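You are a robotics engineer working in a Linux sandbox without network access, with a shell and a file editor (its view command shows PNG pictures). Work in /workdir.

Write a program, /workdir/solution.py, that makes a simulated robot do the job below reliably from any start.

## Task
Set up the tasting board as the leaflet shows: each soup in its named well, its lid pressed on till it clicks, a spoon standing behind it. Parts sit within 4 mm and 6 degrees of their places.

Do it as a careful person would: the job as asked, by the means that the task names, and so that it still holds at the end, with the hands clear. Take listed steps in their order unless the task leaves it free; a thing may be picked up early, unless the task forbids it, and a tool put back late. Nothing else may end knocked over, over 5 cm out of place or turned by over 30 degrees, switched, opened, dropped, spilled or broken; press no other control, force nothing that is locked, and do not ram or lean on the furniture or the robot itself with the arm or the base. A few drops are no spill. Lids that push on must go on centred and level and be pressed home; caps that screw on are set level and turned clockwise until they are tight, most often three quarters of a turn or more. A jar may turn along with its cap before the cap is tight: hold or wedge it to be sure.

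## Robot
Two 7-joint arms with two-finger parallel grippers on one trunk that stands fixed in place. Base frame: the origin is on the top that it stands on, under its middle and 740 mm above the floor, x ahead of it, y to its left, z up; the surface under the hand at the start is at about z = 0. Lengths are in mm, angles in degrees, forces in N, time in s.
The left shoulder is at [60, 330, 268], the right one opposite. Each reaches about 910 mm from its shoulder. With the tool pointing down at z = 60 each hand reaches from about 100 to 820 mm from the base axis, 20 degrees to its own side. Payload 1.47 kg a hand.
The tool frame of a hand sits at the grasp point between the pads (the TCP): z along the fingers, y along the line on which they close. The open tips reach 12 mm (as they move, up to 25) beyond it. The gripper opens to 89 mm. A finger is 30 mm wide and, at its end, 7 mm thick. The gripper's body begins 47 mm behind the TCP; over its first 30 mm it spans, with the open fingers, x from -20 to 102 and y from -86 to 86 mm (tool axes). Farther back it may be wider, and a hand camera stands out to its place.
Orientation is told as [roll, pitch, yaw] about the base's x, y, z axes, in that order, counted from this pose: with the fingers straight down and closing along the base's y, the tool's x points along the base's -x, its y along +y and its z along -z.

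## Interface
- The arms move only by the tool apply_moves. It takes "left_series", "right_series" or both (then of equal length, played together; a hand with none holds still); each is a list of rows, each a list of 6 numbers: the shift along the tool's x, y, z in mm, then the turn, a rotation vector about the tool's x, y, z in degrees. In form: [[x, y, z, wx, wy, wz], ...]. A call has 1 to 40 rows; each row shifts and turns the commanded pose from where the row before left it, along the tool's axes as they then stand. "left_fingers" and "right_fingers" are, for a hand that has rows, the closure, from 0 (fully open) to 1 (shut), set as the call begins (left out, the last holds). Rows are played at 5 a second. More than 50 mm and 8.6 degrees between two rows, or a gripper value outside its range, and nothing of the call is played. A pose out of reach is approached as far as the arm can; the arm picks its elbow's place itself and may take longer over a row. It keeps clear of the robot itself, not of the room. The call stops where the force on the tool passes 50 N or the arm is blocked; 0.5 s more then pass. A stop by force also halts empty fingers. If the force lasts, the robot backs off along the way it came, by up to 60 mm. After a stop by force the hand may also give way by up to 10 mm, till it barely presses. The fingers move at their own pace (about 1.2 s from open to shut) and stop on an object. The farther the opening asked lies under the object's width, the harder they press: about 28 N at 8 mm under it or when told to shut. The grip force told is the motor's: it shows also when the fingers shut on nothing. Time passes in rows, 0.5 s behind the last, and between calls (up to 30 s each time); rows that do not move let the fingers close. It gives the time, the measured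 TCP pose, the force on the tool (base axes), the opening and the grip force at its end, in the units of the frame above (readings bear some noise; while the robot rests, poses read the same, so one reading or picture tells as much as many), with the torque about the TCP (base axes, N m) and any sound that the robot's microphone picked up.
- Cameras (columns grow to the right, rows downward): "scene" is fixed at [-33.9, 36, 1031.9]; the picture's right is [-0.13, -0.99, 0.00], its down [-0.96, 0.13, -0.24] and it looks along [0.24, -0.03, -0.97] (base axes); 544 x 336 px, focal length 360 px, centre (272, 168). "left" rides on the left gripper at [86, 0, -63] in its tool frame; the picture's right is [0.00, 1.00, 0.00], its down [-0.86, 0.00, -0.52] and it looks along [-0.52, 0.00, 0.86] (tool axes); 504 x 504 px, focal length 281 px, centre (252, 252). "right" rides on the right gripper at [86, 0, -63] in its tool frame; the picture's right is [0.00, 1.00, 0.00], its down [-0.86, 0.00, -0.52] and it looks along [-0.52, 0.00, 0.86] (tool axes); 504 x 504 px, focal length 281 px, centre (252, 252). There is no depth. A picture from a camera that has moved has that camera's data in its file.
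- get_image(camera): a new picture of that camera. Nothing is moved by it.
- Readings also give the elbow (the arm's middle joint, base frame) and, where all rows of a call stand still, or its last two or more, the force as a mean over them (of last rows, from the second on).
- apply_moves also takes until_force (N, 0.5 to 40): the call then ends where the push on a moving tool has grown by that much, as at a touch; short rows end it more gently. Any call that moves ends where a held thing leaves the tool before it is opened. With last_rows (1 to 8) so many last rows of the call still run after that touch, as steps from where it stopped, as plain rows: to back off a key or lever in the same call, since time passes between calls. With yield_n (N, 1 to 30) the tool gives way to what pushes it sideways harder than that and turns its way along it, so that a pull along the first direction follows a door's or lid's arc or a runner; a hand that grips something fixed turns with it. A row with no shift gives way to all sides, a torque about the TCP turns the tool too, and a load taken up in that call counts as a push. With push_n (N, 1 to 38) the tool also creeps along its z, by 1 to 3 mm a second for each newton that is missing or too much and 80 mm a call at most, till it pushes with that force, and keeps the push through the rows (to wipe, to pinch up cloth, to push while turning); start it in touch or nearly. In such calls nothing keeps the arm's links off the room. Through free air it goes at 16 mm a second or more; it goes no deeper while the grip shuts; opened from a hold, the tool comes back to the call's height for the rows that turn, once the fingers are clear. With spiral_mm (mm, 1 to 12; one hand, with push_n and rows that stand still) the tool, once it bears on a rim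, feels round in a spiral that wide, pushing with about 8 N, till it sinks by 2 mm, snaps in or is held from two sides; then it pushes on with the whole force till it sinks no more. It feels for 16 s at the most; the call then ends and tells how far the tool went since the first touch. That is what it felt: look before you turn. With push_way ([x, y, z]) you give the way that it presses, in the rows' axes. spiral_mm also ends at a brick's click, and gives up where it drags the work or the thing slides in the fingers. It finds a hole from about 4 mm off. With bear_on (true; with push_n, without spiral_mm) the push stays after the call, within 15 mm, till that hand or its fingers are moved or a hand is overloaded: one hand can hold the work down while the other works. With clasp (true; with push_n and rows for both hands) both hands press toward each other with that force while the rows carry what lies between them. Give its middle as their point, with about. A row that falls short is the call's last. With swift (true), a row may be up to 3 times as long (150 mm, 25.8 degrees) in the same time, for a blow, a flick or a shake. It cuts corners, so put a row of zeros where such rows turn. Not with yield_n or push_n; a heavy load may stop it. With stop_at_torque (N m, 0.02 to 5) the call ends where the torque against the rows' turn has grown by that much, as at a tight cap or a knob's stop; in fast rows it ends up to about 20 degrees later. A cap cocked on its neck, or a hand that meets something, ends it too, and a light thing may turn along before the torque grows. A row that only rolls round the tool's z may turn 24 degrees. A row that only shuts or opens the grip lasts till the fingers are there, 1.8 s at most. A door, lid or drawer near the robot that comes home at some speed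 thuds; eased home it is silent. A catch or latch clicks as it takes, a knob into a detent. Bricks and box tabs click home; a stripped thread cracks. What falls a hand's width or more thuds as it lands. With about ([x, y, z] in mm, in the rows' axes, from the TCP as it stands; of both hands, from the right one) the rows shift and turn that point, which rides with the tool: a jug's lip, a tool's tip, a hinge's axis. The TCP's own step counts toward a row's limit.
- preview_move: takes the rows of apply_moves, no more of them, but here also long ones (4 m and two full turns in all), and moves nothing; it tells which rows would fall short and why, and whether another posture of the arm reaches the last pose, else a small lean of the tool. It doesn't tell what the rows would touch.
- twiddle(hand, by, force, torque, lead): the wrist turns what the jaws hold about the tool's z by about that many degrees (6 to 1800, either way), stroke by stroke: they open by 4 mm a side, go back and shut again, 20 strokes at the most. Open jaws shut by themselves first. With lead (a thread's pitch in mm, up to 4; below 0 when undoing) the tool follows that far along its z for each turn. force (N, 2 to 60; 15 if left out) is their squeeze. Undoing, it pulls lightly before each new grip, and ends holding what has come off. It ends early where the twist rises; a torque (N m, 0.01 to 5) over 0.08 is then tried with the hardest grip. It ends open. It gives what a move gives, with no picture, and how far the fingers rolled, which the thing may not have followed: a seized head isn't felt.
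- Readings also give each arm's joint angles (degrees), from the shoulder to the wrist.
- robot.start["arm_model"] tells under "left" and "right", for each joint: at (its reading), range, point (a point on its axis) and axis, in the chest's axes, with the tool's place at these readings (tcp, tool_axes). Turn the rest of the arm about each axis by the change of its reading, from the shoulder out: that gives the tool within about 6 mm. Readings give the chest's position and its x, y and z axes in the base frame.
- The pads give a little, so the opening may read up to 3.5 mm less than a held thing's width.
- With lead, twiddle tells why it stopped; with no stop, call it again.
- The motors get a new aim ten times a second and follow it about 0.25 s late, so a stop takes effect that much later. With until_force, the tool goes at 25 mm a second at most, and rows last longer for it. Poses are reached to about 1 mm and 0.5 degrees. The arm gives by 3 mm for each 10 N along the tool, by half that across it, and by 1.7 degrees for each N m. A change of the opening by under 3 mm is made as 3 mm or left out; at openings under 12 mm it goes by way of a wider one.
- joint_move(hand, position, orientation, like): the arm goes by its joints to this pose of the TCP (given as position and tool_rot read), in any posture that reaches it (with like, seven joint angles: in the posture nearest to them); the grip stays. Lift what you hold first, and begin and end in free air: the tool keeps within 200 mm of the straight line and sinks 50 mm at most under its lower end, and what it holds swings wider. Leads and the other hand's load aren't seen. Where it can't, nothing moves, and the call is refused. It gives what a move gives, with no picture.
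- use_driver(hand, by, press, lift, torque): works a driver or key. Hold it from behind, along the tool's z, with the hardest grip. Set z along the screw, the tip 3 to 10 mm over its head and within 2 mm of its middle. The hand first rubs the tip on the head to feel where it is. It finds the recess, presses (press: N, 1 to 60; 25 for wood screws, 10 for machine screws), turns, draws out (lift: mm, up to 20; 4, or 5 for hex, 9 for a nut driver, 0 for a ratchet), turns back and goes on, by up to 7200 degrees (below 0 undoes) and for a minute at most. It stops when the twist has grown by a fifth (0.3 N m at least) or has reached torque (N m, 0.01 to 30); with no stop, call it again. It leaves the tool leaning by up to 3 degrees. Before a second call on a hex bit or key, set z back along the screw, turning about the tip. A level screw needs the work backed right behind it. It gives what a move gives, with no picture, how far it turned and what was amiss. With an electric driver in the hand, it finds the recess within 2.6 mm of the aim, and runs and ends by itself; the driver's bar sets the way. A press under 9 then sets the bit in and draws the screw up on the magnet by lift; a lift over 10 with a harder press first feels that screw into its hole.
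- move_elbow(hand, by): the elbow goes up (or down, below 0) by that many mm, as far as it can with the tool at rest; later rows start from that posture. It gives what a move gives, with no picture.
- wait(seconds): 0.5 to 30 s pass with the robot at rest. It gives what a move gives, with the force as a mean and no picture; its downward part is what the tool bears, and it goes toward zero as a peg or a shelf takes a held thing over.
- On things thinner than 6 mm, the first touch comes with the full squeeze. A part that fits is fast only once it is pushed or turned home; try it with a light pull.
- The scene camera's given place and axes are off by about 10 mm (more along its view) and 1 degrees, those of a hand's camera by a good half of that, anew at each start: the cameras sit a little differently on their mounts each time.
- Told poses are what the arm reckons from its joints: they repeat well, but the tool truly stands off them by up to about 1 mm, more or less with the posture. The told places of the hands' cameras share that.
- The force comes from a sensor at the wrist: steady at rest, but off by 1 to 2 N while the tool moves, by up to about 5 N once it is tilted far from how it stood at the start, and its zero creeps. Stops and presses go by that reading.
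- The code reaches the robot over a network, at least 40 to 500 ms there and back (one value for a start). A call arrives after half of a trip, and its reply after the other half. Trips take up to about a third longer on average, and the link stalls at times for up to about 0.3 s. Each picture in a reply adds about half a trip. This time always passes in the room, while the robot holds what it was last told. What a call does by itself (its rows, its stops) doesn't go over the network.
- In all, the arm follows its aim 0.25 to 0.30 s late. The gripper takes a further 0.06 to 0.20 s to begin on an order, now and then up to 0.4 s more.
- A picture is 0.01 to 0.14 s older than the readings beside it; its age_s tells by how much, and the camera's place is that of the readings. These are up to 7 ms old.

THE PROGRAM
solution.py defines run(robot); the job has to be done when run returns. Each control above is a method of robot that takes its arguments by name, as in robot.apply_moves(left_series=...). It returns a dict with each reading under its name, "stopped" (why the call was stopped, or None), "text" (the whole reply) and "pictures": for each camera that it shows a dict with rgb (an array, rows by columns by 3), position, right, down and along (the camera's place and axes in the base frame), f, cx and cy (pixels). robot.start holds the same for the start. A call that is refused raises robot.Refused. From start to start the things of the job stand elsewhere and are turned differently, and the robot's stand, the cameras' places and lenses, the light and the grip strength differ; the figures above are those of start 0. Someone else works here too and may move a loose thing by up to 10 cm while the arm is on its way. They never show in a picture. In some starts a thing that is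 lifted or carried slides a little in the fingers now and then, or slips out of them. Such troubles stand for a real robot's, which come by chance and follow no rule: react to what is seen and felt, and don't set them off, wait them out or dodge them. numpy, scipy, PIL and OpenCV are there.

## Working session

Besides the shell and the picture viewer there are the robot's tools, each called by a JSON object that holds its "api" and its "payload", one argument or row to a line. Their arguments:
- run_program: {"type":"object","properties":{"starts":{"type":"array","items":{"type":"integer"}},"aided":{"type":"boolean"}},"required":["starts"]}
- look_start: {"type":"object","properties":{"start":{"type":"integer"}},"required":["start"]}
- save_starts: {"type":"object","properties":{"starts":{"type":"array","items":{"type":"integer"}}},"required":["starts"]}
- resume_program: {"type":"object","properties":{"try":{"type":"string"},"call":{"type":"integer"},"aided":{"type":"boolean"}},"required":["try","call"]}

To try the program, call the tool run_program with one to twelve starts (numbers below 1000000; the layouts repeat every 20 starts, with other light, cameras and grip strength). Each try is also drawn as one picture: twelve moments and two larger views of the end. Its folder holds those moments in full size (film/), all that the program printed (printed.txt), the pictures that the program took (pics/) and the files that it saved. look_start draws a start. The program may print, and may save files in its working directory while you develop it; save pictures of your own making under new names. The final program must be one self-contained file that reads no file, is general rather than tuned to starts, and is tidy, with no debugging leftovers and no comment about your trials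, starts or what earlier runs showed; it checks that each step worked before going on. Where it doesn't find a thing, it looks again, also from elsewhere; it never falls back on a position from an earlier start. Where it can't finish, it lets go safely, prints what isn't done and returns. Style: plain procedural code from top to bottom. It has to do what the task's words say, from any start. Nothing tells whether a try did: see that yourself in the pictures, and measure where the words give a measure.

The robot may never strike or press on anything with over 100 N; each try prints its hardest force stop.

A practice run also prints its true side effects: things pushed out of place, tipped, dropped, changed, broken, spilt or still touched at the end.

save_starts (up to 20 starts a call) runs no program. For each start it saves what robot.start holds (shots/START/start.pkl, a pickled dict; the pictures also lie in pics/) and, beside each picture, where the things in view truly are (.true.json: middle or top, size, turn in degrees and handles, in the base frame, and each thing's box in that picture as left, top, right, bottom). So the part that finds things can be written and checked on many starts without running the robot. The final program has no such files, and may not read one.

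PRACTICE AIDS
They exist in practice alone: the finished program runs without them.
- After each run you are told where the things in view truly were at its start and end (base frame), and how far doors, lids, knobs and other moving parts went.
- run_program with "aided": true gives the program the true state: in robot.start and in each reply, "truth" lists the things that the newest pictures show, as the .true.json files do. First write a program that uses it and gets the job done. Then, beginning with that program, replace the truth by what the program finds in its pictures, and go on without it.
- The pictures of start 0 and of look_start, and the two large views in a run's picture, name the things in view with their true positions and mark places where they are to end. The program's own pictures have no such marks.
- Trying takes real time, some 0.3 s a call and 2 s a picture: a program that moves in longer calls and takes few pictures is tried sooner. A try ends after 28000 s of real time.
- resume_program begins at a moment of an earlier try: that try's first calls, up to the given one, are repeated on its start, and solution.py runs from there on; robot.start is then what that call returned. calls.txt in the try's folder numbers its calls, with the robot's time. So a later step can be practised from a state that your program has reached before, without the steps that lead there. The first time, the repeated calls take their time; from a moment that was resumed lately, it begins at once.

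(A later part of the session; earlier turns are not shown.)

```bash
cd /workdir && cat src/e_job.py
```

```text
# ---------------------------------------------------------------- getting to know the table

def read_labels(view):
    """Sets the camera's white from the label strip and reads which soup each well is for."""
    margins = [(x, y, 0.4) for x in (-56.7, -31.3) for y in range(-150, 151, 10)]
    paper = colour_at(view, placed(world["board"], margins))
    bars = [colour_at(view, placed(world["board"], [(-36.5, y + along, 0.4) for along in range(-30, 31, 5)])) for y in WELL_YS]
    if paper is not None:
        white[view["hand"]] = paper
        soups = [soup_of(view, bar, 0.7 * paper) for bar in bars if bar is not None]
        if len(set(soups)) == len(WELL_YS):
            world["soups"] = dict(zip(WELL_YS, soups))


def meet_board(robot, hand):
    """Finds the board from above, and learns from closer views how the hand's camera sits."""
    side = SIDE[hand]
    for x, y in ((370, 50), (340, -90), (340, 190), (280, 50)):
        pose = np.array([x, y, 310, 0, 0.0])
        pose[4] = side * max(0, 45 - winding(hand, pose))
        travel(robot, hand, pose, 310)
        wide = look(robot, hand)
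        board = find_board(wide, "bare board", pose, 260)
        if board is not None:
            break
    else:
        raise Stuck("the board is nowhere to be seen")
    if "board" not in world:
        world["middle"] = board[:2]
    matches = [(wide, match_edges(wide, "bare board", board, 2))]
    world["board"] = calibrate(hand, matches, board)
    for wound in (50, 130, 210, 90, 170, 250):
        yaw = bearing(hand, world["board"]) + side * wound
        pose = np.r_[on_board(-30, side * 20, 0)[:2] + 40 * turned([0, 0, 0, 0, yaw])[:2, 0], 140, 0, yaw]
        travel(robot, hand, pose, 140)
        view = look(robot, hand)
        board = find_board(view, "bare board", world["board"], 30)
        if board is not None:
            matches.append((view, match_edges(view, "bare board", board, 2)))
            world["board"] = calibrate(hand, matches, board)
        if len(matches) >= 4:
            for view, _ in matches[::-1]:
                read_labels(view)
            if "soups" in world:
                break
    else:
        raise Stuck("the board and its labels cannot be made out from close by")
    world.setdefault("leaflet", on_board(120, 0, 0))
    for pose, _ in search(wide, "leaflet", world["leaflet"], 90, np.arange(-16, 17, 2.0), 3, 6, least=0.9)[:1]:
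        world["leaflet"] = pose


def views_round(robot, hand, spot, height):
    """Pictures of a spot from all round it, one after another."""
    middle = world["middle"]
    over = np.array([np.clip(spot[0], 230, middle[0] + 70), np.clip(spot[1] - middle[1], -400, 400) + middle[1], height, 0, 0])
    for turn in (55, 140, 225, 305)[::1 if winding(hand, aim[hand][0]) < 180 else -1]:
        over[4] = bearing(hand, over) + SIDE[hand] * turn
        if within_reach(hand, over) and not travel(robot, hand, over.copy(), height, width=FULL_WIDTH):
            yield look(robot, hand)


def follow_board(robot, hand):
    """Looks whether the board has been shifted, and notes where it now is."""
    for view in views_round(robot, hand, world["board"], 220):
        board = find_board(view, "strip", world["board"], 150)
        if board is not None:
            board, share = fit(view, "board", at_height(board, BOARD_TOP), (5, 5, 0, 0, 2))
            note("BOARD", board - world["board"], share)
            if share > 0.6:
                if gap(board, world["board"]) > 4 or abs(board[4] - world["board"][4]) > 1.5:
                    world["board"] = board
                return


def survey(robot, hand, enough, least=1):
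    """Looks over the hand's side of the table from one place after another, till enough is known."""
    side, (x, y) = SIDE[hand], world["middle"]
    spots = [(340, 60, 300, 150), (380, 200, 300, 90), (350, 340, 300, 140), (x + 40, 280, 280, 50),
             (x, 60, 280, 20), (290, -40, 250, 190), (290, 180, 220, 200), (330, 380, 220, 90)]
    for count, (ahead, aside, height, yaw) in enumerate(spots, 1):
        pose = np.array([ahead, y + side * aside, height, 0, side * yaw])
        if not within_reach(hand, pose):
            continue
        travel(robot, hand, pose, 200, width=FULL_WIDTH)
        view = look(robot, hand)
        notice(view, pose, 380)
        if world["block"] is None and (hand == "right" or count > least):
            world["block"] = find_block(view, pose, 330)
        if count >= least and enough():
            return True
    return False


def spots_of(kind, y):
    """Where the things lie that could serve the well at y."""
    if kind == "cup":
        return [cup for soup, cup in world["cups"].items() if soup == world["soups"][y]]
    if kind == "lid":
        return [lid for lid in world["lids"] if over_board(lid)] or world["lids"]
    return [] if world["block"] is None else [in_block(place) for place in world["spoons"]]


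def remember(kind, y, spot):
    if kind == "cup":
        world["cups"][world["soups"][y]] = spot
    elif kind == "lid":
        world["lids"].append(spot)


def forget(kind, spot):
    if kind == "cup":
        world["cups"] = {soup: cup for soup, cup in world["cups"].items() if gap(cup, spot) > 25}
    elif kind == "lid":
        world["lids"] = [lid for lid in world["lids"] if gap(lid, spot) > 25]
    else:
        world["spoons"] = [y for y in world["spoons"] if gap(in_block(y), spot) > 15]


# ---------------------------------------------------------------- fetching

def sight(view, kind, spot, y):
    """The exact pose of the thing expected at the spot, or None if it isn't there."""
    if kind == "spoon":
        place = min(BLOCK_YS, key=lambda place: gap(in_block(place), spot))
        block, share = fit(view, "block", world["block"], (4, 4, 2, 0, 2), (9, 5, 3, 2))
        world["block"] = at_height(block, BLOCK_TOP) if share > 0.6 else find_block(view, spot, 200)
        return raised(in_block(place), block[2] - BLOCK_TOP) if share > 0.6 else None
    pose, share = best_fit(view, kind, spot, NEARBY, (3, 3, 1.5, 0, 0))
    there = share > 0.55 if kind == "lid" else share > 0.42 and soup_in(view, pose) == world["soups"][y]
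    if not there:
        forget(kind, spot)
    notice(view, spot, 240)
    return pose if there else None


def holds(hand, kind):
    return KINDS[kind]["shut"] + 2 < readings[hand + "_gripper_width"] < KINDS[kind]["width"] + 4


def missed(hand, pick):
    """Notes that a grip has failed, and gives what an empty hand brings back."""
    world["missed"].append(pick)
    return hand, None, None


def fetch(robot, kind, y):
    """Picks up a thing for the well at y. Returns the hand, its pose for setting the thing down
    and the thing's marked point in tool axes; the last two are None if it has got nothing."""
    size = KINDS[kind]
    hand, spot, pick, put = choose_grip(robot, kind, spots_of(kind, y), target_of(kind, y))
    if travel(robot, hand, raised(pick, 55), 150, width=size["open"]):
        return missed(hand, pick)
    for height in (55, 35):
        if height < 55:
            move(robot, hand, [raised(pick, height)], 10)
        view = look(robot, hand)
        seen = sight(view, kind, spot, y)
        if seen is None:
            return missed(hand, pick)
        spot, pick = seen, grip_poses(kind, seen, pick[3], [pick[4] + (seen[4] - spot[4]) * (kind == "spoon")])[0]
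    lower(robot, hand, pick, 4)
    grip, axes = measured(hand)
    if grip[2] < pick[2] + 4:
        set_fingers(robot, hand, size["shut"])
    if not holds(hand, kind):
        if kind == "spoon" and not spoon_in(view, at_height(spot, BLOCK_TOP)):
            forget(kind, spot)
        set_fingers(robot, hand, size["open"])
        rise(robot, hand, pick[2] + 55)
        return missed(hand, pick)
    forget(kind, spot)
    return hand, put, (spot[:3] - grip[:3]) @ axes * [1, 0, 1]


# ---------------------------------------------------------------- carrying

def pose_for(point, held, put):
    """The hand's pose, turned as put, that brings the held thing's marked point to a point."""
    return np.r_[point[:3] - tool_axes(put) @ held, put[3:]]


def carry(robot, hand, kind, held, end):
    """Takes the held thing to the end pose; tells whether it is still in the hand."""
    for _ in range(3):
        here = aim[hand][0]
        if gap(here, end) < 25:
            way = [at_height(here, end[2]), end]
        else:
            ways = (way for way in low_ways(hand, kind, held, end)[:8] if can_follow(robot, hand, np.vstack([way[:-1:3], end])))
            way = next(ways, way_between(here, end, 150))
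        if not (move(robot, hand, way[:1], 12) or move(robot, hand, way[1:] if len(way) > 1 else way)) or not holds(hand, kind):
            break
    return holds(hand, kind)


def see_held(view, kind, held, put):
    """Where the held cup or lid now sits in the fingers, and the hand's pose that levels it.
    What it covers in the picture is masked."""
    size, (pose, axes) = KINDS[kind], measured(view["hand"])
    expected = np.r_[pose[:3] + axes @ held, pose[3] - put[3], pose[4]]
    fits = [fit(view, "held " + kind, raised(expected, -down), (3, 2, 3, 5, 0), (7, 4, 3, 2)) for down in (0, 4, 8, 12)]
    fits = [(share - np.abs(thing - expected) @ [0, 0, 0.005, 0.02, 0], thing) for thing, share in fits if share > 0.5]
    thing = max(fits, key=lambda pair: pair[0])[1] if fits else expected
    note("held", kind, (thing[:3] - expected[:3]) @ axes, thing[3], max([pair[0] for pair in fits] + [0]))
    foot = 19 if kind == "cup" else size["radius"] + 1
    hide(view, placed(thing, np.array(circle(size["radius"] + 1, 24, 1) + circle(foot, 24, 1, z=-size["depth"]))[:, :3]))
    return (thing[:3] - pose[:3]) @ axes, np.r_[put[:3], pose[3] - thing[3] if abs(thing[3]) > 2 else put[3], put[4]]


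def put_aside(robot, hand, poses, costs):
    """Sets what the hand holds down on the table, in the best of these poses that it gets to."""
    width = readings[hand + "_gripper_width"]
    for _ in range(3):
        down = roomiest(robot, hand, poses, costs, width + 20)
        if down is None or not move(robot, hand, way_between(aim[hand][0], at_height(down, 115), 170), 30):
            break
        world["missed"].append(down)
        if readings[hand + "_gripper_width"] < width - 3:
            break
    if readings[hand + "_gripper_width"] > width - 3:
        lower(robot, hand, at_height(aim[hand][0], poses[0, 2]), 3)
    set_fingers(robot, hand, max(width + 22, 30))


def deliver(robot, hand, kind, y, put, held):
    """Carries the held thing to its place and sets it there; tells whether it sits as it should."""
    mark, height = {"cup": ("well", BOARD_TOP), "lid": ("cup", KINDS["cup"]["to"]), "spoon": ("hole", BOARD_TOP)}[kind]
    for over in (38, 50, 64, 44):
        if not carry(robot, hand, kind, held, pose_for(raised(target_of(kind, y), over), held, put)):
            return False
        view = look(robot, hand)
        sits, level = (held, put) if kind == "spoon" else see_held(view, kind, held, put)
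        place, share = best_fit(view, mark, at_height(target_of(kind, y), height), NEARBY, (3, 3, 1.5 * (kind != "spoon"), 0, 0))
        note("mark", place - at_height(target_of(kind, y), height), share)
        if share < 0.45:
            continue
        if kind == "spoon":
            return set_spoon(robot, hand, y, put, held, place)
        place = raised(place, KINDS[kind]["to"] - height)
        seat = pose_for(place, sits, level)
        sounds.clear()
        move(robot, hand, [raised(seat, 22)], 10)
        touched = lower(robot, hand, raised(seat, -6), 3)
        note("seat", measured(hand)[0] - seat, touched)
        if touched and measured(hand)[0][2] < seat[2] + 4:
            return leave_cup(robot, hand, y, place) if kind == "cup" else press_lid(robot, hand, place)
        rise(robot, hand, seat[2] + 22, 10)
    put_aside(robot, hand, *free_places(hand, put[3]))
    return False


# ---------------------------------------------------------------- setting down

def leave_cup(robot, hand, y, rim):
    """Lets go of the cup; tells whether the right soup stands in the well."""
    set_fingers(robot, hand, 64)
    rise(robot, hand, rim[2] + 60)
    view = look(robot, hand)
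    cup, share = best_fit(view, "cup", rim, NEARBY, (3, 3, 3, 0, 0))
    note("cup", cup - rim, share)
    return share > 0.42 and gap(cup, rim) < 3 and cup[2] < rim[2] + 5 and soup_in(view, cup) == world["soups"][y]


def lid_on(robot, hand, flange):
    """Looks from above: the lid's pose if it lies centred on its cup, else None."""
    rise(robot, hand, flange[2] + 60)
    lid, share = best_fit(look(robot, hand), "lid", flange, NEARBY, (3, 3, 3, 0, 0))
    note("lid", lid - flange, share)
    return lid if share > 0.55 and gap(lid, flange) < 2.5 and lid[2] < flange[2] + 3.5 else None


def press_lid(robot, hand, flange):
    """Lets go of the lid, sees that it is centred, and presses on its flange till it clicks. One that
    takes the full force silently and stays centred was home already."""
    set_fingers(robot, hand, 44)
    lid = lid_on(robot, hand, flange)
    if lid is None:
        return False
    upright = np.r_[0, aim[hand][0][4]]
    if abs(aim[hand][0][3]) > 1:
        move(robot, hand, [np.r_[raised(lid, 60)[:3], upright]], 20)
        lid = best_fit(look(robot, hand), "lid", lid, NEARBY, (3, 3, 3, 0, 0))[0]
    over = np.r_[lid[:3], upright]
    move(robot, hand, [raised(over, 42)], 10)
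    lower(robot, hand, raised(over, 18), 4)
    note("touch", measured(hand)[0] - over)
    touch = aim[hand][0]
    for force in (12, 20, 27, 33, 38):
        move(robot, hand, [touch], rest=5, push_n=force)
        clicked = any("snap" in sound or "click" in sound for sound in sounds)
        if clicked:
            break
    rise(robot, hand, touch[2] + 30, 15)
    aim[hand] = measured(hand)
    return clicked or lid_on(robot, hand, lid) is not None


def set_spoon(robot, hand, y, put, held, hole):
    """Rests the spoon's end on the board beside the hole, where the picture shows exactly how far
    apart the two are, and then lowers it in."""
    beside = placed(hole, [-9, 0, 0])
    for _ in range(4):
        rest = pose_for(beside, held, put)
        move(robot, hand, [raised(rest, 22)], 10)
        if not lower(robot, hand, raised(rest, -8), 2.5, 2) or not holds(hand, "spoon"):
            break
        view, (touch, axes) = look(robot, hand), measured(hand)
        tip = np.r_[(touch[:3] + axes @ held)[:2], BOARD_TOP + TIP_ROUNDING[2], 0, touch[4]]
        tip, tip_share = best_fit(view, "tip", tip, NEARBY, (4, 3, 0, 0, 0))
        tip = placed(tip, -TIP_ROUNDING)
        hole, share = best_fit(view, "hole", hole, NEARBY, (3, 3, 0, 0, 0))
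        note("tip", (tip[:3] - touch[:3]) @ axes - held, tip_share, "hole", hole[:2] - tip[:2], share)
        if tip_share < 0.5:
            break
        held = (tip[:3] - touch[:3]) @ axes
        entry = pose_for(hole, held, put)
        move(robot, hand, [raised(aim[hand][0], 4), raised(entry, 4)], 4)
        lower(robot, hand, raised(entry, 1.5), 2.5)
        lower(robot, hand, raised(entry, -18), 2.5, 2)
        note("seat", measured(hand)[0] - entry)
        if measured(hand)[0][2] < entry[2] - 6:
            release_spoon(robot, hand)
            rise(robot, hand, entry[2] + 42)
            return spoon_in(look(robot, hand), hole)
        rise(robot, hand, entry[2] + 22)
    if holds(hand, "spoon"):
        put_aside(robot, hand, *free_places(hand, put[3]))
    return False


def release_spoon(robot, hand):
    """Opens in two steps, so that the pads don't flick the spoon."""
    move(robot, hand, [aim[hand][0]], width=9, rest=5)
    set_fingers(robot, hand, 26)


def straighten(robot, kind, y):
    """A spoon can lean or stand turned in its hole. The hand turns it by its bowl, and tips it back
    upright with fingers that close round the bowl without gripping. One that is gone is set anew.
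    Tells whether the spoon had to be touched."""
    top = raised(target_of(kind, y), BOWL_MIDDLE + 10)
    hand, across = best_turn(top, (90, 270), 36)
    for count in range(16):
        travel(robot, hand, np.r_[placed(across, [80, 0, 0])[:2], 150, 0, across[4]], 150, width=36)
        seen = stance_of(look(robot, hand), y)
        if seen is None:
            world["done"].remove((kind, y))
            serve(robot, kind, y)
            world["done"].append((kind, y))
            continue
        hole, lean, twist = seen
        upright = np.hypot(*lean) < 2.9 + 0.1 * count
        note("stance", lean, twist, _tilt(y))
        if upright and abs(twist) < 3.5:
            return count > 0
        if upright or abs((twist + 90) % 180 - 90) > 20:
            swing = -np.clip(twist, -95, 95)
            grip = best_turn(hole + [0, 0, 0, 0, twist], (90, 270), 36, [hand], swing)[1]
            travel(robot, hand, raised(grip, 46), 150, width=36)
            lower(robot, hand, grip, 3)
            set_fingers(robot, hand, 0)
            move(robot, hand, [aim[hand][0] + [0, 0, 0, 0, swing]], rest=2)
            release_spoon(robot, hand)
        else:
            way = np.degrees(np.arctan2(lean[1], lean[0]))
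            width = np.hypot(*turned([0, 0, 0, 0, way - twist])[:2, 0] * [5, 19]) + 2
            around = np.r_[placed(hole, [*-0.27 * lean, 0])[:2], best_turn(top, (way + 90, way + 270), width + 26, [hand])[1][2:]]
            travel(robot, hand, raised(around, 36), 150, width=width + 26)
            lower(robot, hand, around, 3)
            set_fingers(robot, hand, width + 8)
            move(robot, hand, [aim[hand][0]], width=width, rest=5)
            set_fingers(robot, hand, width + 26)
        rise(robot, hand, 150)
    raise Stuck("it may still lean or stand turned")


def best_turn(spot, turns, width, hands=("right", "left"), swing=0):
    """A hand, and its pose at the spot with one of these turns from the spot's yaw, that has most
    room and can swing on by that much."""
    choices = []
    for hand, pitch in product(hands, (0, 8, 16)):
        poses = np.array([[*spot[:3], pitch, spot[4] + turn + full] for turn in turns for full in range(-720, 721, 360)])
        poses = poses[within_reach(hand, poses) & within_reach(hand, raised(poses, 55) + [0, 0, 0, 0, swing])]
        if len(poses):
            costs = tightness(poses, width, spot) + pitch + 20 * hands.index(hand) + 0.01 * np.abs(poses[:, 4] - aim[hand][0][4])
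            choices.append((costs.min(), hand, poses[costs.argmin()]))
    if not choices:
        raise Stuck("no hand gets there")
    return min(choices, key=lambda choice: choice[0])[1:]


# ---------------------------------------------------------------- when a thing has gone astray

def hunt(robot, kind, y, first):
    """Looks for the thing that has gone astray, from the first place outward. Notes it if it stands
    upright; else gives its pose."""
    follow_board(robot, min(SIDE, key=lambda hand: gap(first, aim[hand][0])))
    known = [target_of(kind, well) for well in WELL_YS if (kind, well) in world["done"]]
    known += list(world["cups"].values()) if kind == "cup" else spots_of(kind, y)
    others = [placed(pose, [0, 0, SHAPES[kind][0]]) for pose in known]
    places = [np.array([x, world["middle"][1] + aside]) for x in (220, world["middle"][0] + 60) for aside in range(-400, 401, 200)]
    best, best_score = None, 0.35
    for place in [first] + sorted(places, key=lambda place: gap(place, first)):
        hands = [hand for hand in SIDE if 200 < gap(place, SHOULDER[hand]) < 620] or list(SIDE)
        hand = min(hands, key=lambda hand: gap(place, aim[hand][0]))
        views = list(views_round(robot, hand, place, 180))
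        middle, score = locate(views, kind, world["soups"][y], place, 140, others) if len(views) > 1 else (None, 0)
        if score > 0.35:
            closer = list(views_round(robot, hand, middle, 135))
            middle, score = locate(closer if len(closer) > 1 else views, kind, world["soups"][y], middle, 24, others)
        if score > best_score:
            best, best_score = middle, score
        if best_score > 0.5:
            break
        if kind == "cup":
            for view in views:
                notice(view, place, 200)
            if spots_of(kind, y):
                return None
    if best is None:
        raise Stuck(f"the {kind} that went astray cannot be found")
    thing = np.r_[placed(best, [0, 0, -SHAPES[kind][0]]), best[3:]]
    note("TRUE", _true(kind, best))
    if kind == "spoon" or thing[3] > 14:
        return thing
    remember(kind, y, thing * [1, 1, 1, thing[3] > 5, 1])
    return None


def lift_fallen(robot, kind, y, thing):
    """Picks up a fallen thing with a leaning hand, and turns the hand to right it. A cup or lid is
    then stood on the table. A spoon is kept as in fetch; if it lay where the hand couldn't lean
    enough, it is laid down again where there is room."""
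    width, target = 2 * KINDS[kind]["radius"], target_of(kind, y)
    hand, pick, upright, direct = choose_fallen_grip(robot, kind, thing, target)
    note("fallen grip", hand, pick, upright)
    if travel(robot, hand, raised(pick, 70), 150, width=width + 16) or move(robot, hand, [raised(pick, 30)], 10):
        return missed(hand, pick)
    if lower(robot, hand, raised(pick, -2), 3, 2):
        rise(robot, hand, aim[hand][0][2] + 0.8)
    gripped = aim[hand][0][2] < pick[2] + 8 and abs(set_fingers(robot, hand, width - 9) - width + 1) < 4.5
    grip, axes = measured(hand)
    if not gripped:
        set_fingers(robot, hand, width + 16)
        return missed(hand, pick)
    away = placed(thing, [0, 0, SHAPES[kind][0]])[:2] - np.array([on_board(0, well, 0)[:2] for well in WELL_YS])
    away = min(away, key=np.linalg.norm)
    move(robot, hand, [aim[hand][0] + np.r_[12 * away / np.linalg.norm(away), 20, 0, 0]], 5)
    rise(robot, hand, pick[2] + 60, 15)
    if direct:
        held, turns = (thing[:3] - grip[:3]) @ axes * [1, 0, 1], np.arange(-360, 361, 10)
        puts = np.array([pose_for(target, held, [0, 0, 0, upright, target[4] + turn]) for turn in turns])
        put = roomiest(robot, hand, puts, np.abs((turns + 90) % 180 - 90), 26, target)
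        if put is not None:
            move(robot, hand, [np.r_[aim[hand][0][:2], 140, upright, pick[4]]], 20)
            return hand, put, held
    if kind == "spoon":
        poses, costs = free_places(hand, upright - 90 * np.sign(upright))
        taker, takes = nearer_hand(target), poses * [1, 1, 0, 0, 1] + [0, 0, 22, 70, 180 * (upright > 0)]
        takes[:, 4] -= SIDE[taker] * 360 * (winding(taker, takes) // 360)
        unfit = ~within_reach(taker, takes) | (np.linalg.norm(poses[:, :2] - pick[:2], axis=1) < 40)
        put_aside(robot, hand, poses, costs + 2 * tightness(takes, 22) + 0.2 * np.abs(winding(taker, takes) - 180) + 500 * unfit)
    else:
        put_aside(robot, hand, *free_places(hand, np.clip(upright, *PUT_PITCHES[kind])))
    return hand, None, None


# ---------------------------------------------------------------- the job

def landed(robot, kind, y, fallen):
    """Whether the thing has fallen right into its place, and can stay there."""
    target = target_of(kind, y)
    if kind == "spoon":
        return fallen is not None and fallen[3] < 25 and gap(fallen, target) < 12
    if not any(np.linalg.norm((spot - target)[:3]) < 5 for spot in spots_of(kind, y)):
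        return False
    hand, over = best_turn(raised(target, 60), range(0, 360, 30), 64)
    travel(robot, hand, over, 150)
    sounds.clear()
    stays = leave_cup(robot, hand, y, target) if kind == "cup" else press_lid(robot, hand, target)
    if stays:
        forget(kind, target)
    return stays


def serve(robot, kind, y):
    """Brings one thing to its place at the well at y, trying again where a step fails."""
    fallen = None
    for _ in range(10):
        if readings["t"] > PATIENCE:
            raise Stuck("there was no time left for it")
        for hand in ("left", "right") if kind == "cup" else ("right", "left"):
            if fallen is None and not spots_of(kind, y) and (kind != "spoon" or world["block"] is None):
                survey(robot, hand, lambda: spots_of(kind, y))
        if fallen is None and not spots_of(kind, y):
            fallen = hunt(robot, kind, y, target_of(kind, y))
        if landed(robot, kind, y, fallen):
            return True
        hand, put, held = fetch(robot, kind, y) if fallen is None else lift_fallen(robot, kind, y, fallen)
        if put is not None and deliver(robot, hand, kind, y, put, held):
            return True
        if put is None and fallen is None:
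            if not over_board(world["missed"][-1]):
                continue
            forget(kind, world["missed"][-1])
        last = aim[hand][0]
        set_fingers(robot, hand, max(readings[hand + "_gripper_width"], KINDS[kind]["open"]))
        rise(robot, hand, 180)
        fallen = hunt(robot, kind, y, last)
    raise Stuck(f"the {kind} would not go into its place")


def let_go(robot):
    """Sets down whatever a hand still holds, and takes both hands clear."""
    for hand in SIDE:
        if readings[hand + "_gripper_force"] > 8 and readings[hand + "_gripper_width"] > 2:
            put_aside(robot, hand, *free_places(hand, aim[hand][0][3]))
        park(robot, hand)


def attempt(robot, step, kind, y):
    """Takes a step for the well at y and gives what it tells; where it fails, notes why."""
    world["faults"].pop((kind, y), None)
    try:
        return step(robot, kind, y)
    except (Stuck, robot.Refused) as why:
        note("STUCK", why)
        world["faults"][kind, y] = str(why)
        let_go(robot)
        return False


def run(robot):
    readings.update(robot.start)
    world.update(middle=np.array([370.0, 0]), cups={}, lids=[], block=None, spoons=list(BLOCK_YS), done=[], missed=[], faults={})
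    for hand in SIDE:
        aim[hand], mount[hand], white[hand] = measured(hand), np.zeros(6), np.full(3, 220.0)
    try:
        meet_board(robot, "right")
        survey(robot, "right", lambda: len(world["lids"]) >= 4 and world["block"] is not None, least=2)
        meet_board(robot, "left")
        survey(robot, "left", lambda: len(world["cups"]) >= 4, least=2)
    except (Stuck, robot.Refused) as why:
        print("Nothing is done:", why)
        return let_go(robot)
    for kind, _, y in product(KINDS, range(2), WELL_YS):
        if (kind, y) not in world["done"] and ("cup", y) not in world["faults"].keys() - {(kind, y)}:
            if attempt(robot, serve, kind, y):
                world["done"].append((kind, y))
    for _ in range(5):
        touched = [attempt(robot, straighten, "spoon", y) for y in WELL_YS if ("spoon", y) in world["done"]]
        if not any(touched):
            break
    let_go(robot)
    for kind, y in product(KINDS, WELL_YS):
        if (kind, y) in world["faults"] or (kind, y) not in world["done"]:
            print(f"Not done: the {kind} for the {world['soups'][y]} well:", world["faults"].get((kind, y), "its cup is missing"))
```

```bash
cd /workdir && cat src/c_vision.py src/c_stray.py
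```

```text
# ---------------------------------------------------------------- outlines of the things
# An outline is a list of edge points (x, y, z), each with the level direction (dx, dy) in
# which the picture gets brighter there.

def circle(radius, count, brighter, x=0, y=0, z=0):
    """A round edge; brighter is 1 where the outside is the brighter side, else -1."""
    angles = np.arange(count) * 2 * np.pi / count
    return [(x + radius * c, y + radius * s, z, brighter * c, brighter * s)
            for c, s in zip(np.cos(angles), np.sin(angles))]


def bead(radius, brighter):
    """An edge of a cup's rolled rim as it shows from the side of -x, but for where the pads touch."""
    return [(x, y, -0.95 * brighter * x / radius, dx, dy) for x, y, _, dx, dy in circle(radius, 32, brighter) if abs(y) < 0.95 * radius]


def oblong(x0, x1, half, pitch, z=0):
    """The edge of a bright oblong."""
    along, across = np.arange(-half + 5, half - 4, pitch), np.arange(x0 + 4, x1 - 3, pitch / 3)
    return ([(x, y, z, way, 0) for x, way in ((x0, 1), (x1, -1)) for y in along]
            + [(x, way * half, z, 0, -way) for way in (1, -1) for x in across])


def loop(wide, long, z, across=0, count=20):
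    """Points round an oval and a step ahead of each; it lies level, or upright if across is 2."""
    angles = np.arange(count)[:, None] * 2 * np.pi / count + [0, 0.1]
    points = np.zeros((count, 2, 3)) + [0, 0, z]
    points[..., 1] += wide * np.sin(angles)
    points[..., across] += long * np.cos(angles)
    return points


def handle(length, pitch):
    """The end of a spoon's handle and that much of its sides."""
    return ([point for point in circle(3, 20, -1) if point[0] < 0]
            + [(x, 3 * way, 0, 0, -way) for way in (1, -1) for x in np.arange(0, length, pitch)])


STRIP_EDGE = oblong(-58, -30, 160.2, 10, z=0.4)
HOLE_EDGES = [point for y in WELL_YS for point in circle(3.6, 10, 1, x=HOLE_X, y=y)]
WELL_EDGES = [point for y in WELL_YS for point in circle(20.7, 20, 1, y=y)]

# Each outline comes with the layer of the picture in which it shows best.
OUTLINES = {name: (layer, np.array(points, float)) for name, layer, points in (
    ("strip", "grey", STRIP_EDGE),
    ("board", "grey", STRIP_EDGE + HOLE_EDGES),
    ("bare board", "grey", STRIP_EDGE + HOLE_EDGES + WELL_EDGES),
    ("well", "grey", circle(20.7, 32, 1)),
    ("hole", "grey", circle(3.6, 20, 1)),
    ("cup", "blue", circle(25.7, 32, -1) + circle(23.8, 32, 1)),
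    ("far cup", "blue", circle(26.6, 24, -1) + circle(22.6, 24, 1)),
    ("held cup", "blue", bead(25.3, -1) + bead(23.8, 1) + [point for point in circle(18.5, 36, -1, z=-43.1) if point[0] < -4]),
    ("lid", "blue", circle(28.4, 48, -1)),
    ("held lid", "blue", circle(18.2, 32, -1, z=10.6) + [point for point in circle(28.4, 48, -1, z=-7.4) if point[0] < -8]),
    ("block", "blue", oblong(-22, 22, 85, 8)),
    ("leaflet", "blue", [(0, y, 0, 1, 0) for y in range(-200, 201, 20)] + 3 * [(8, 214, 0, 0, -1), (8, -214, 0, 0, 1)]),
    ("tip", "orange", handle(7, 1.5)),
)}
SPOON_PARTS = np.array([np.vstack([loop(9.4, 16.3, BOWL_MIDDLE, 2) - [1.6, 0, 0], loop(6, 8.4, BOWL_MIDDLE, 2) + [1.3, 0, 0]]),
                        np.vstack([loop(2.8, 2.8, 14), loop(2.8, 2.8, 60)])])[:, :, 0]
NEARBY = [(x, y, 0) for x in (0, -4, 4) for y in (0, -4, 4)]


def hand_boxes(width):
    """The fingers, their links, the body and the camera as boxes (low, high) in tool axes."""
    half, tip = width / 2, 25 - 13 * (width / FULL_WIDTH) ** 3
    boxes = []
    for way in (1, -1):
        boxes += [np.sort([[-15, way * half, tip - 40], [15, way * (half + 12), tip]], axis=0),
                  np.sort([[-18, way * (half + 4), -47], [18, way * (half + 36), tip - 36]], axis=0)]
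    return np.array(boxes + [[[-40, -half - 42, -260], [40, half + 42, -47]], [[0, -40, -110], [102, 40, -47]]])


# ---------------------------------------------------------------- seeing

def make_view(hand, picture):
    """A picture with its camera, and with a mask of what the fingers leave free."""
    left, _, right = np.linalg.svd(np.array([picture["right"], picture["down"], picture["along"]], float).T)
    view = {"hand": hand, "told place": np.array(picture["position"], float), "told axes": left @ right,
            "f": picture["f"], "centre": np.array([picture["cx"], picture["cy"]]) - 0.5,
            "rgb": picture["rgb"].astype(np.float32)}
    view["blue"] = cv2.GaussianBlur(view["rgb"][..., 2], (0, 0), 0.6)
    view["grey"] = cv2.GaussianBlur(view["rgb"].mean(axis=2), (0, 0), 0.6)
    balanced = cv2.GaussianBlur(view["rgb"], (0, 0), 0.6) * np.float32(255 / white[hand])
    hue = cv2.cvtColor(balanced, cv2.COLOR_RGB2HSV)[..., 0]
    view["orange"] = np.clip(balanced[..., 0] - 1.7 * balanced[..., 2], 0, 80) * np.clip((14 - np.abs(hue - 25)) / 4, 0, 1)
    view["free"] = np.zeros(view["grey"].shape, np.float32)
    view["free"][4:-4, 4:-4] = 1
    pose, axes = measured(hand)
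    for box in hand_boxes(readings[hand + "_gripper_width"])[:4]:
        hide(view, np.array(list(product(*box.T))) @ axes.T + pose[:3])
    return view


def hide(view, points):
    """Masks the part of the picture that a body with these corners covers."""
    cv2.fillConvexPoly(view["free"], cv2.convexHull(np.clip(project(view, points), -5000, 5000).astype(np.int32)), 0)


def look(robot, hand):
    return make_view(hand, robot.get_image(camera=hand)["pictures"][hand])


def camera(view, fix=None):
    fix = mount[view["hand"]] if fix is None else fix
    axes = view["told axes"]
    return view["told place"] + axes @ fix[:3], axes @ Rotation.from_rotvec(fix[3:], degrees=True).as_matrix()


def project(view, points, fix=None):
    place, axes = camera(view, fix)
    local = (points - place) @ axes
    return view["centre"] + view["f"] * local[..., :2] / np.maximum(local[..., 2:], 1.0)


def values_at(image, pixels, order=1):
    return map_coordinates(image, [pixels[..., 1], pixels[..., 0]], order=order, prefilter=False)


def search(view, name, around, reach, yaws=(0,), cell=2.0, step=2.0, least=0.5):
    """Poses within reach of a point where the picture fits an outline, the best first."""
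    layer, outline = OUTLINES[name]
    margin, size = int((np.hypot(*outline[:, :2].T).max() + step) / cell) + 2, int(reach / cell)
    ticks = np.arange(-size - margin, size + margin + 1) * cell
    grid = np.stack(np.meshgrid(ticks, ticks, [0], indexing="ij"), axis=-1)[:, :, 0] + around[:3]
    pixels = project(view, grid).astype(np.float32)
    top = np.log(cv2.remap(view[layer], pixels, None, cv2.INTER_LINEAR) + 10)
    top[cv2.remap(view["free"], pixels, None, cv2.INTER_NEAREST) == 0] = np.nan
    scores = np.zeros((len(yaws), 2 * size + 1, 2 * size + 1), np.float32)
    for score, yaw in zip(scores, yaws):
        turn = turned([0, 0, 0, 0, yaw])[:2, :2]
        for point in outline:
            sides = [np.rint(turn @ (point[:2] + way * step * point[3:5]) / cell).astype(int) + margin for way in (1, -1)]
            bright, dark = (top[row:row + 2 * size + 1, column:column + 2 * size + 1] for row, column in sides)
            score += np.nan_to_num(np.tanh((bright - dark) / 0.15)) / len(outline)
    best = scores.max(axis=0)
    spread = int(20 / cell) * 2 + 1
    peaks = np.argwhere((best >= least) & (best == cv2.dilate(best, np.ones((spread, spread)))))
    peaks = sorted(map(tuple, peaks), key=lambda peak: -best[peak])[:10]
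    return [(np.r_[grid[row + margin, column + margin], 0, yaws[scores[:, row, column].argmax()]], best[row, column])
            for row, column in peaks]


def match_edges(view, name, pose, reach):
    """For each point of the outline at this pose: the edge nearby in the picture, if any."""
    layer, outline = OUTLINES[name]
    points, ways = outline[:, :3], np.c_[outline[:, 3:], np.zeros(len(outline))]
    pixels, beside, ahead = (project(view, placed(pose, points + shift)) for shift in (0, np.cross(ways, [0, 0, 0.1]), 0.1 * ways))
    normals = (beside - pixels)[:, ::-1] * [1, -1]
    normals *= np.sign((normals * (ahead - pixels)).sum(axis=1, keepdims=True)) / (np.linalg.norm(normals, axis=1, keepdims=True) + 1e-9)
    ticks = np.arange(-reach - 0.75, reach + 0.76, 0.25)
    profiles = values_at(view[layer], pixels[:, None] + ticks[:, None] * normals[:, None], order=3)
    slopes = profiles[:, 4:] - profiles[:, :-4]
    peak = np.clip(slopes.argmax(axis=1), 1, slopes.shape[1] - 2)
    before, at, after = (slopes[np.arange(len(peak)), peak + k] for k in (-1, 0, 1))
    offsets = ticks[2:-2][peak] + 0.125 * np.clip((before - after) / (before - 2 * at + after - 1e-9), -2, 2)
    visible = values_at(view["free"], pixels, order=0) > 0
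    found = visible & (at > 1 + 0.02 * profiles.mean(axis=1)) & (np.abs(offsets) < reach)
    return points[found], (pixels + offsets[:, None] * normals)[found], normals[found], visible.sum()


def misfit(view, match, pose, fix=None):
    points, pixels, normals, _ = match
    return ((project(view, placed(pose, points), fix) - pixels) * normals).sum(axis=1)


def fit(view, name, pose, slack, reaches=(5, 3, 2)):
    """Draws an outline onto the edges in the picture; slack tells how far each part of the
    pose may be off. Returns the pose and the share of the visible outline that bears it out."""
    first, slack = np.array(pose, float), np.array(slack, float)
    change = np.zeros(5)
    for reach in reaches:
        match = match_edges(view, name, first + change * slack, reach)
        if len(match[0]) < 8 or match[3] < 0.3 * len(OUTLINES[name][1]):
            return first, 0.0

        def errors(trial):
            off = misfit(view, match, first + trial * slack) / (0.2 * reach)
            return np.r_[np.sign(off) * np.sqrt(np.log1p(off ** 2)), trial]

        change = least_squares(errors, change, max_nfev=20).x
    pose = first + change * slack
    return pose, (np.abs(misfit(view, match, pose)) < 1.0).sum() / match[3]


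def best_fit(view, name, pose, shifts, slack, reaches=(5, 3, 2)):
    """The best of the fits that begin at these shifts from the pose."""
    return max((fit(view, name, pose + np.r_[shift, 0, 0], slack, reaches) for shift in shifts), key=lambda result: result[1])


def colour_at(view, points):
    pixels = project(view, np.array(points, float))
    pixels = pixels[values_at(view["free"], pixels, order=0) > 0]
    if len(pixels) < 0.5 * len(points):
        return None
    return np.median([values_at(view["rgb"][..., band], pixels) for band in range(3)], axis=1)


def soup_of(view, colour, backdrop):
    """Which soup has this colour. Glare only adds white, so the white part is left out; shade
    makes a colour dark, but not dull."""
    light, around = (np.array([colour, backdrop]) / white[view["hand"]]) ** 2.2
    tint = light - light.min()
    if tint.max() < min(0.27 * around.max(), 0.65 * light.max()):
        return DARK_SOUP
    hue = cv2.cvtColor(np.float32([[tint ** (1 / 2.2)]]), cv2.COLOR_RGB2HSV)[0, 0, 0]
    return min(SOUP_HUES, key=lambda soup: abs((hue - SOUP_HUES[soup] + 180) % 360 - 180))


def soup_in(view, cup):
    colour = colour_at(view, placed(cup, np.array(circle(6, 8, 1, z=-8) + circle(11, 8, 1, z=-8))[:, :3]))
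    return None if colour is None else soup_of(view, colour, np.median(view["rgb"][view["free"] > 0], axis=0))


def spoon_in(view, hole):
    """Whether a spoon's handle rises from the hole."""
    points = np.array(list(product((-2, 0, 2), (-2, 0, 2), range(4, 16, 2)))) + hole[:3]
    return values_at(view["orange"], project(view, points)).mean() > 2.5


def find_board(view, name, around, reach):
    """The board's pose, from that outline of it; None if it isn't in view."""
    for pose, _ in search(view, name, np.r_[around[:2], BOARD_TOP], reach, np.arange(-30, 31, 2.0), 3, 4, least=0.25)[:2]:
        pose, share = fit(view, name, pose, (9, 9, 8, 0, 3), (12, 8, 5, 3, 2))
        if share > 0.7:
            return pose
    return None


def calibrate(hand, matches, board):
    """Works out how the camera sits, from views of the board with the wrist turned several ways."""
    def errors(values):
        fix, board, shifts = values[:6], np.r_[values[6:8], BOARD_TOP, 0, values[8]], values[9:].reshape(-1, 3)
        offs = [misfit(view, match, board + np.r_[shift, 0, 0], fix) / 0.3 for (view, match), shift in zip(matches, shifts)]
        offs = np.concatenate(offs)
        return np.r_[np.sign(offs) * np.sqrt(2 * np.sqrt(1 + offs ** 2) - 2), fix * [0.2, 0.2, 0.12, 2, 2, 2], 4 * shifts.ravel()]

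    first = np.r_[mount[hand], board[[0, 1, 4]], np.zeros(3 * len(matches))]
    values = least_squares(errors, first, max_nfev=40).x
    mount[hand] = values[:6]
    return np.r_[values[6:8], BOARD_TOP, 0, values[8]]


def on_board(x, y, z):
    board = world["board"]
    return np.r_[placed(board, [x, y, 0])[:2], z, 0, board[4]]


def in_block(y):
    block = world["block"]
    return np.r_[placed(block, [0, y, 0])[:2], BLOCK_FLOOR, 0, block[4]]


def over_board(poses, margin=0):
    local = np.abs((poses[..., :3] - world["board"][:3]) @ turned(world["board"]))
    return (local[..., 0] < 63 + margin) & (local[..., 1] < 165 + margin)


def loose(pose):
    """Whether a place lies on the free top: not on the board, nor among the stock behind."""
    middle = world["middle"]
    return not over_board(pose) and 0 < pose[0] < middle[0] + TABLE_BACK and abs(pose[1] - middle[1]) < TABLE_HALF


def find_block(view, around, reach):
    fits = [fit(view, "block", pose, (4, 4, 0, 0, 3))
            for pose, _ in search(view, "block", np.r_[around[:2], BLOCK_TOP], reach, np.arange(-90, 90, 5.0), 3, 5, least=0.7)[:3]]
    fits = [(share, pose) for pose, share in fits if share > 0.8 and loose(pose)]
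    return max(fits, key=lambda pair: pair[0])[1] if fits else None


def notice(view, around, reach):
    """Notes the loose cups and lids that the view shows within reach of a point."""
    for pose, _ in search(view, "far cup", np.r_[around[:2], KINDS["cup"]["depth"]], reach, cell=1, least=0.65):
        soup = soup_in(view, pose)
        if soup and loose(pose):
            world["cups"] = {name: cup for name, cup in world["cups"].items() if gap(cup, pose) > 25} | {soup: pose}
    for pose, _ in search(view, "lid", np.r_[around[:2], KINDS["lid"]["depth"]], reach, step=4, least=0.7):
        pose, share = fit(view, "lid", pose, (4, 4, 0, 0, 0))
        colour = colour_at(view, placed(pose, np.array(circle(24, 16, 1))[:, :3]))
        pale = colour is not None and np.ptp(np.log(colour / white[view["hand"]])) < 0.25
        if share > 0.85 and pale and loose(pose):
            world["lids"] = [lid for lid in world["lids"] if gap(lid, pose) > 35] + [pose]


def stance_of(view, y):
    """From right above the spoon behind the well at y, by fitting its silhouette: its hole's pose at
    the height of the bowl, and the spoon's lean (x, y) and twist in degrees. None if it isn't there."""
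    lid, share = best_fit(view, "lid", on_board(0, y, KINDS["lid"]["to"]), 2 * np.array(NEARBY), (3, 3, 2, 0, 0))
    hole = raised(target_of("spoon", y), BOWL_MIDDLE)
    if share > 0.6:
        hole[:2] = placed(lid, [HOLE_X, 0, 0])[:2]
    ticks = np.arange(-24, 24, 0.25)
    grid = np.stack(np.meshgrid(ticks, ticks, [0]), axis=-1)[:, :, 0]
    pixels, eye = project(view, placed(hole, grid)), (camera(view)[0] - hole[:3]) @ turned(hole)
    blot = grid[values_at(view["orange"], pixels) > 30]
    if len(blot) < 300:
        return None
    warm = values_at(view["rgb"] @ ([255, 0, -255] / white[view["hand"]]), pixels, order=3)
    warm = np.clip((warm - np.percentile(warm, 30, axis=0) - 36) / 20, -1, 1)

    def mismatch(stance):
        axes = turned([0, 0, 0, 0, stance[2]]).T + np.outer([0, 0, 1], np.radians([*stance[:2], 0]))
        points = SPOON_PARTS @ axes + [*stance[3:], -BOWL_MIDDLE] - eye
        mask = np.zeros(warm.shape, np.uint8)
        for part in (eye - points * eye[2] / points[..., 2:])[..., :2]:
            cv2.fillConvexPoly(mask, cv2.convexHull(np.int32((part + 24) * 64 + 0.5)), 255, cv2.LINE_AA, 4)
        return stance[3:] @ stance[3:] - (mask * warm).sum() / (255 * 16)

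    starts = np.array([[np.r_[0.87 * blot.mean(axis=0)[:2], twist + half, 0, 0] for half in (0, 180)] for twist in range(0, 180, 10)])
    steps = np.vstack([np.zeros(5), np.diag([1.5, 1.5, 8, 1, 1])])
    fits = [minimize(mismatch, start, method="Nelder-Mead", options={"initial_simplex": start + steps, "xatol": 0.05, "fatol": 0.05})
            for start in min(starts, key=lambda pair: sum(map(mismatch, pair)))]
    stance = min(fits, key=lambda result: result.fun).x
    return hole, stance[:2], (stance[2] + 180) % 360 - 180


# ---------------------------------------------------------------- finding a thing that has fallen

# Per kind: the height of its middle over its marked point, its edges, and points inside it.
SHAPES = {
    "cup": (-18, np.vstack([loop(24.8, 24.8, 0, count=36), loop(18, 18, -44, count=12)]),
            np.vstack([loop(17, 17, -10, count=6), loop(12, 12, -34, count=6)])[:, 0]),
    "lid": (0, np.vstack([loop(28.4, 28.4, 0), loop(28.4, 28.4, -7.4), loop(18.2, 18.2, 10.6, count=14)]),
            np.vstack([loop(25, 25, -3, count=10), loop(12, 12, 8, count=3), loop(0, 0, -3, count=1)])[:, 0]),
    "spoon": (45, np.vstack([loop(9.5, 15, BOWL_MIDDLE, 2), [[(0, y, z), (0, y, z + 1)] for y in (-3, 3) for z in range(3, 60, 5)]]),
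              np.vstack([loop(6, 11, BOWL_MIDDLE, 2, 6)[:, 0], [(0, 0, z) for z in (2, 4, 20, 40, 55)]])),
}


def evidence(view, kind, soup):
    """Three layers: the edges in the picture with their direction (as twice its angle, in two
    parts), and how much the colour is like that of the thing."""
    light = np.log(cv2.GaussianBlur(view["rgb"], (0, 0), 0.7) / np.float32(white[view["hand"]]) + 0.03)
    down, right = np.gradient(light, axis=(0, 1))
    slopes = right + 1j * down
    edges = (slopes ** 2).sum(axis=2) / ((np.abs(slopes) ** 2).sum(axis=2) + 0.004)
    tint = light[..., ::2] - light[..., 1:2]
    if kind == "cup":
        wood = np.median(np.vstack([tint[np.linalg.norm(tint - WOOD_TINT, axis=2) < 0.12], WOOD_TINT]), axis=0)
        *way, least = SOUP_TINTS[soup]
        like = np.clip(((tint - wood) @ way - least) / 0.06, 0, 1) * np.clip((-0.4 - light[..., 1]) / 0.2, soup != DARK_SOUP, 1)
    elif kind == "lid":
        like = np.clip(2.5 - np.linalg.norm(tint - [-0.02, 0.03], axis=2) / 0.08, 0, 1) * np.clip((light[..., 1] + 1.1) / 0.2, 0, 1)
    else:
        like = np.clip(view["orange"] / 40, 0, 1)
    return np.dstack([edges.real, edges.imag, like]).astype(np.float32) * view["free"][..., None]


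def clearance(points, margin):
    """How high these points are over the table, the board or what sits in its wells, all taken
    to be wider by the margin."""
    local = (points - world["board"][:3]) @ turned(world["board"])
    ground = BOARD_TOP * over_board(points, margin)
    for y in WELL_YS:
        off = np.hypot(local[..., 0], local[..., 1] - y)
        ground[off < 20.7 - margin] = 9
        for kind, top in (("cup", 53), ("lid", 63)):
            if (kind, y) in world["done"]:
                ground[off < KINDS[kind]["radius"] + margin] = top
    return points[..., 2] - ground


def support(views, layers, kind, poses):
    """How well the pictures bear out the thing's edges and colour, with its middle at these poses."""
    middle, edges, inside = SHAPES[kind]
    points = (np.vstack([edges[:, 0], edges[:, 1], inside]) - [0, 0, middle]) @ turned(poses).transpose(0, 2, 1) + poses[:, None, :3]
    count, length, scores = len(edges), np.linalg.norm(edges[:, 1] - edges[:, 0], axis=1), []
    for view, layer in zip(views, layers):
        pixels = project(view, points).astype(np.float32)
        values = cv2.remap(layer, pixels, None, cv2.INTER_LINEAR)
        scale = np.linalg.norm(poses[:, :3] - view["told place"], axis=1, keepdims=True) / view["f"] / length
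        along = (pixels[:, count:2 * count] - pixels[:, :count]) @ [1, 1j] * scale + 1e-6
        fits = -((values[:, :count, :2] @ [1, -1j]) * along ** 2).real / np.maximum(np.abs(along), np.abs(along) ** 2)
        scores.append((0.3 + fits.mean(axis=1)) * values[:, 2 * count:, 2].mean(axis=1))
    lowest = clearance(points, -5).min(axis=1)
    return np.mean(scores, axis=0) - np.clip(0.03 * (np.abs(lowest - 2) - 5), 0, 0.3)


def settle(views, layers, kind, middle):
    """The pose with its middle near that point that fits the pictures best, and how well it does.
    Poses are tried at random, and the best of them are varied less and less."""
    rng, best = np.random.default_rng(0), np.tile(np.r_[middle, 0, 0, 0], (400, 1))
    for spread, keep in ((7, 200), (4, 100), (3, 60), (2, 40), (1.5, 20), (1, 10), (0.6, 10), (0.3, 1)):
        trials = np.repeat(best, 20, axis=0)
        trials += rng.normal(size=trials.shape) * spread * np.repeat([1, 0.025 if kind == "spoon" else 0.05], 3)
        trials[:, 3:] /= np.linalg.norm(trials[:, 3:], axis=1, keepdims=True)
        poses = np.c_[trials[:, :3], np.degrees(np.arccos(trials[:, 5])), np.degrees(np.arctan2(trials[:, 4], trials[:, 3]))]
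        scores = support(views, [cv2.GaussianBlur(layer, (0, 0), 0.7 + 0.5 * spread) for layer in layers], kind, poses)
        best = trials[np.argsort(-scores)[:keep]]
    return poses[scores.argmax()], scores.max()


def locate(views, kind, soup, around, reach, others):
    """The middle and turn of a thing that may lie any way round within reach of a point, apart
    from the middles of the others, and how well the pictures bear that out."""
    layers, ticks = [evidence(view, kind, soup) for view in views], np.arange(-reach, reach + 1, 4)
    middles = np.array(list(product(around[0] + ticks, around[1] + ticks, range(3, 45 if kind == "spoon" else 66, 4))))
    likeness = np.mean([values_at(cv2.GaussianBlur(layer[..., 2], (0, 0), 3 if kind == "spoon" else 12), project(view, middles))
                        for view, layer in zip(views, layers)], axis=0)
    likeness[(np.abs(clearance(middles, -5) - 18) > 20) | ((middles - world["leaflet"][:3]) @ turned(world["leaflet"])[:, 0] > 10)] = 0
    if world["block"] is not None:
        likeness[np.abs((middles - world["block"][:3]) @ turned(world["block"]) / [22, 85, 99]).max(axis=1) < 1] = 0
    for x, y, radius, _ in fixtures():
        likeness[np.hypot(middles[:, 0] - x, middles[:, 1] - y) < radius + 20] = 0
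    apart = 40 if kind == "cup" else 20
    for other in others:
        likeness[np.linalg.norm(middles - other, axis=1) < apart + 8] = 0
    found = [(None, 0)]
    for _ in range(6 if reach > 50 else 2):
        middle = middles[likeness.argmax()]
        likeness[np.linalg.norm(middles - middle, axis=1) < 30] = 0
        pose, score = settle(views, layers, kind, middle)
        free = all(gap(pose, post) > post[2] + 15 for post in fixtures())
        if free and all(np.linalg.norm(pose[:3] - other) > apart for other in others):
            found.append((pose, score))
    note("located", *max(found, key=lambda pair: pair[1]))
    return max(found, key=lambda pair: pair[1])
```

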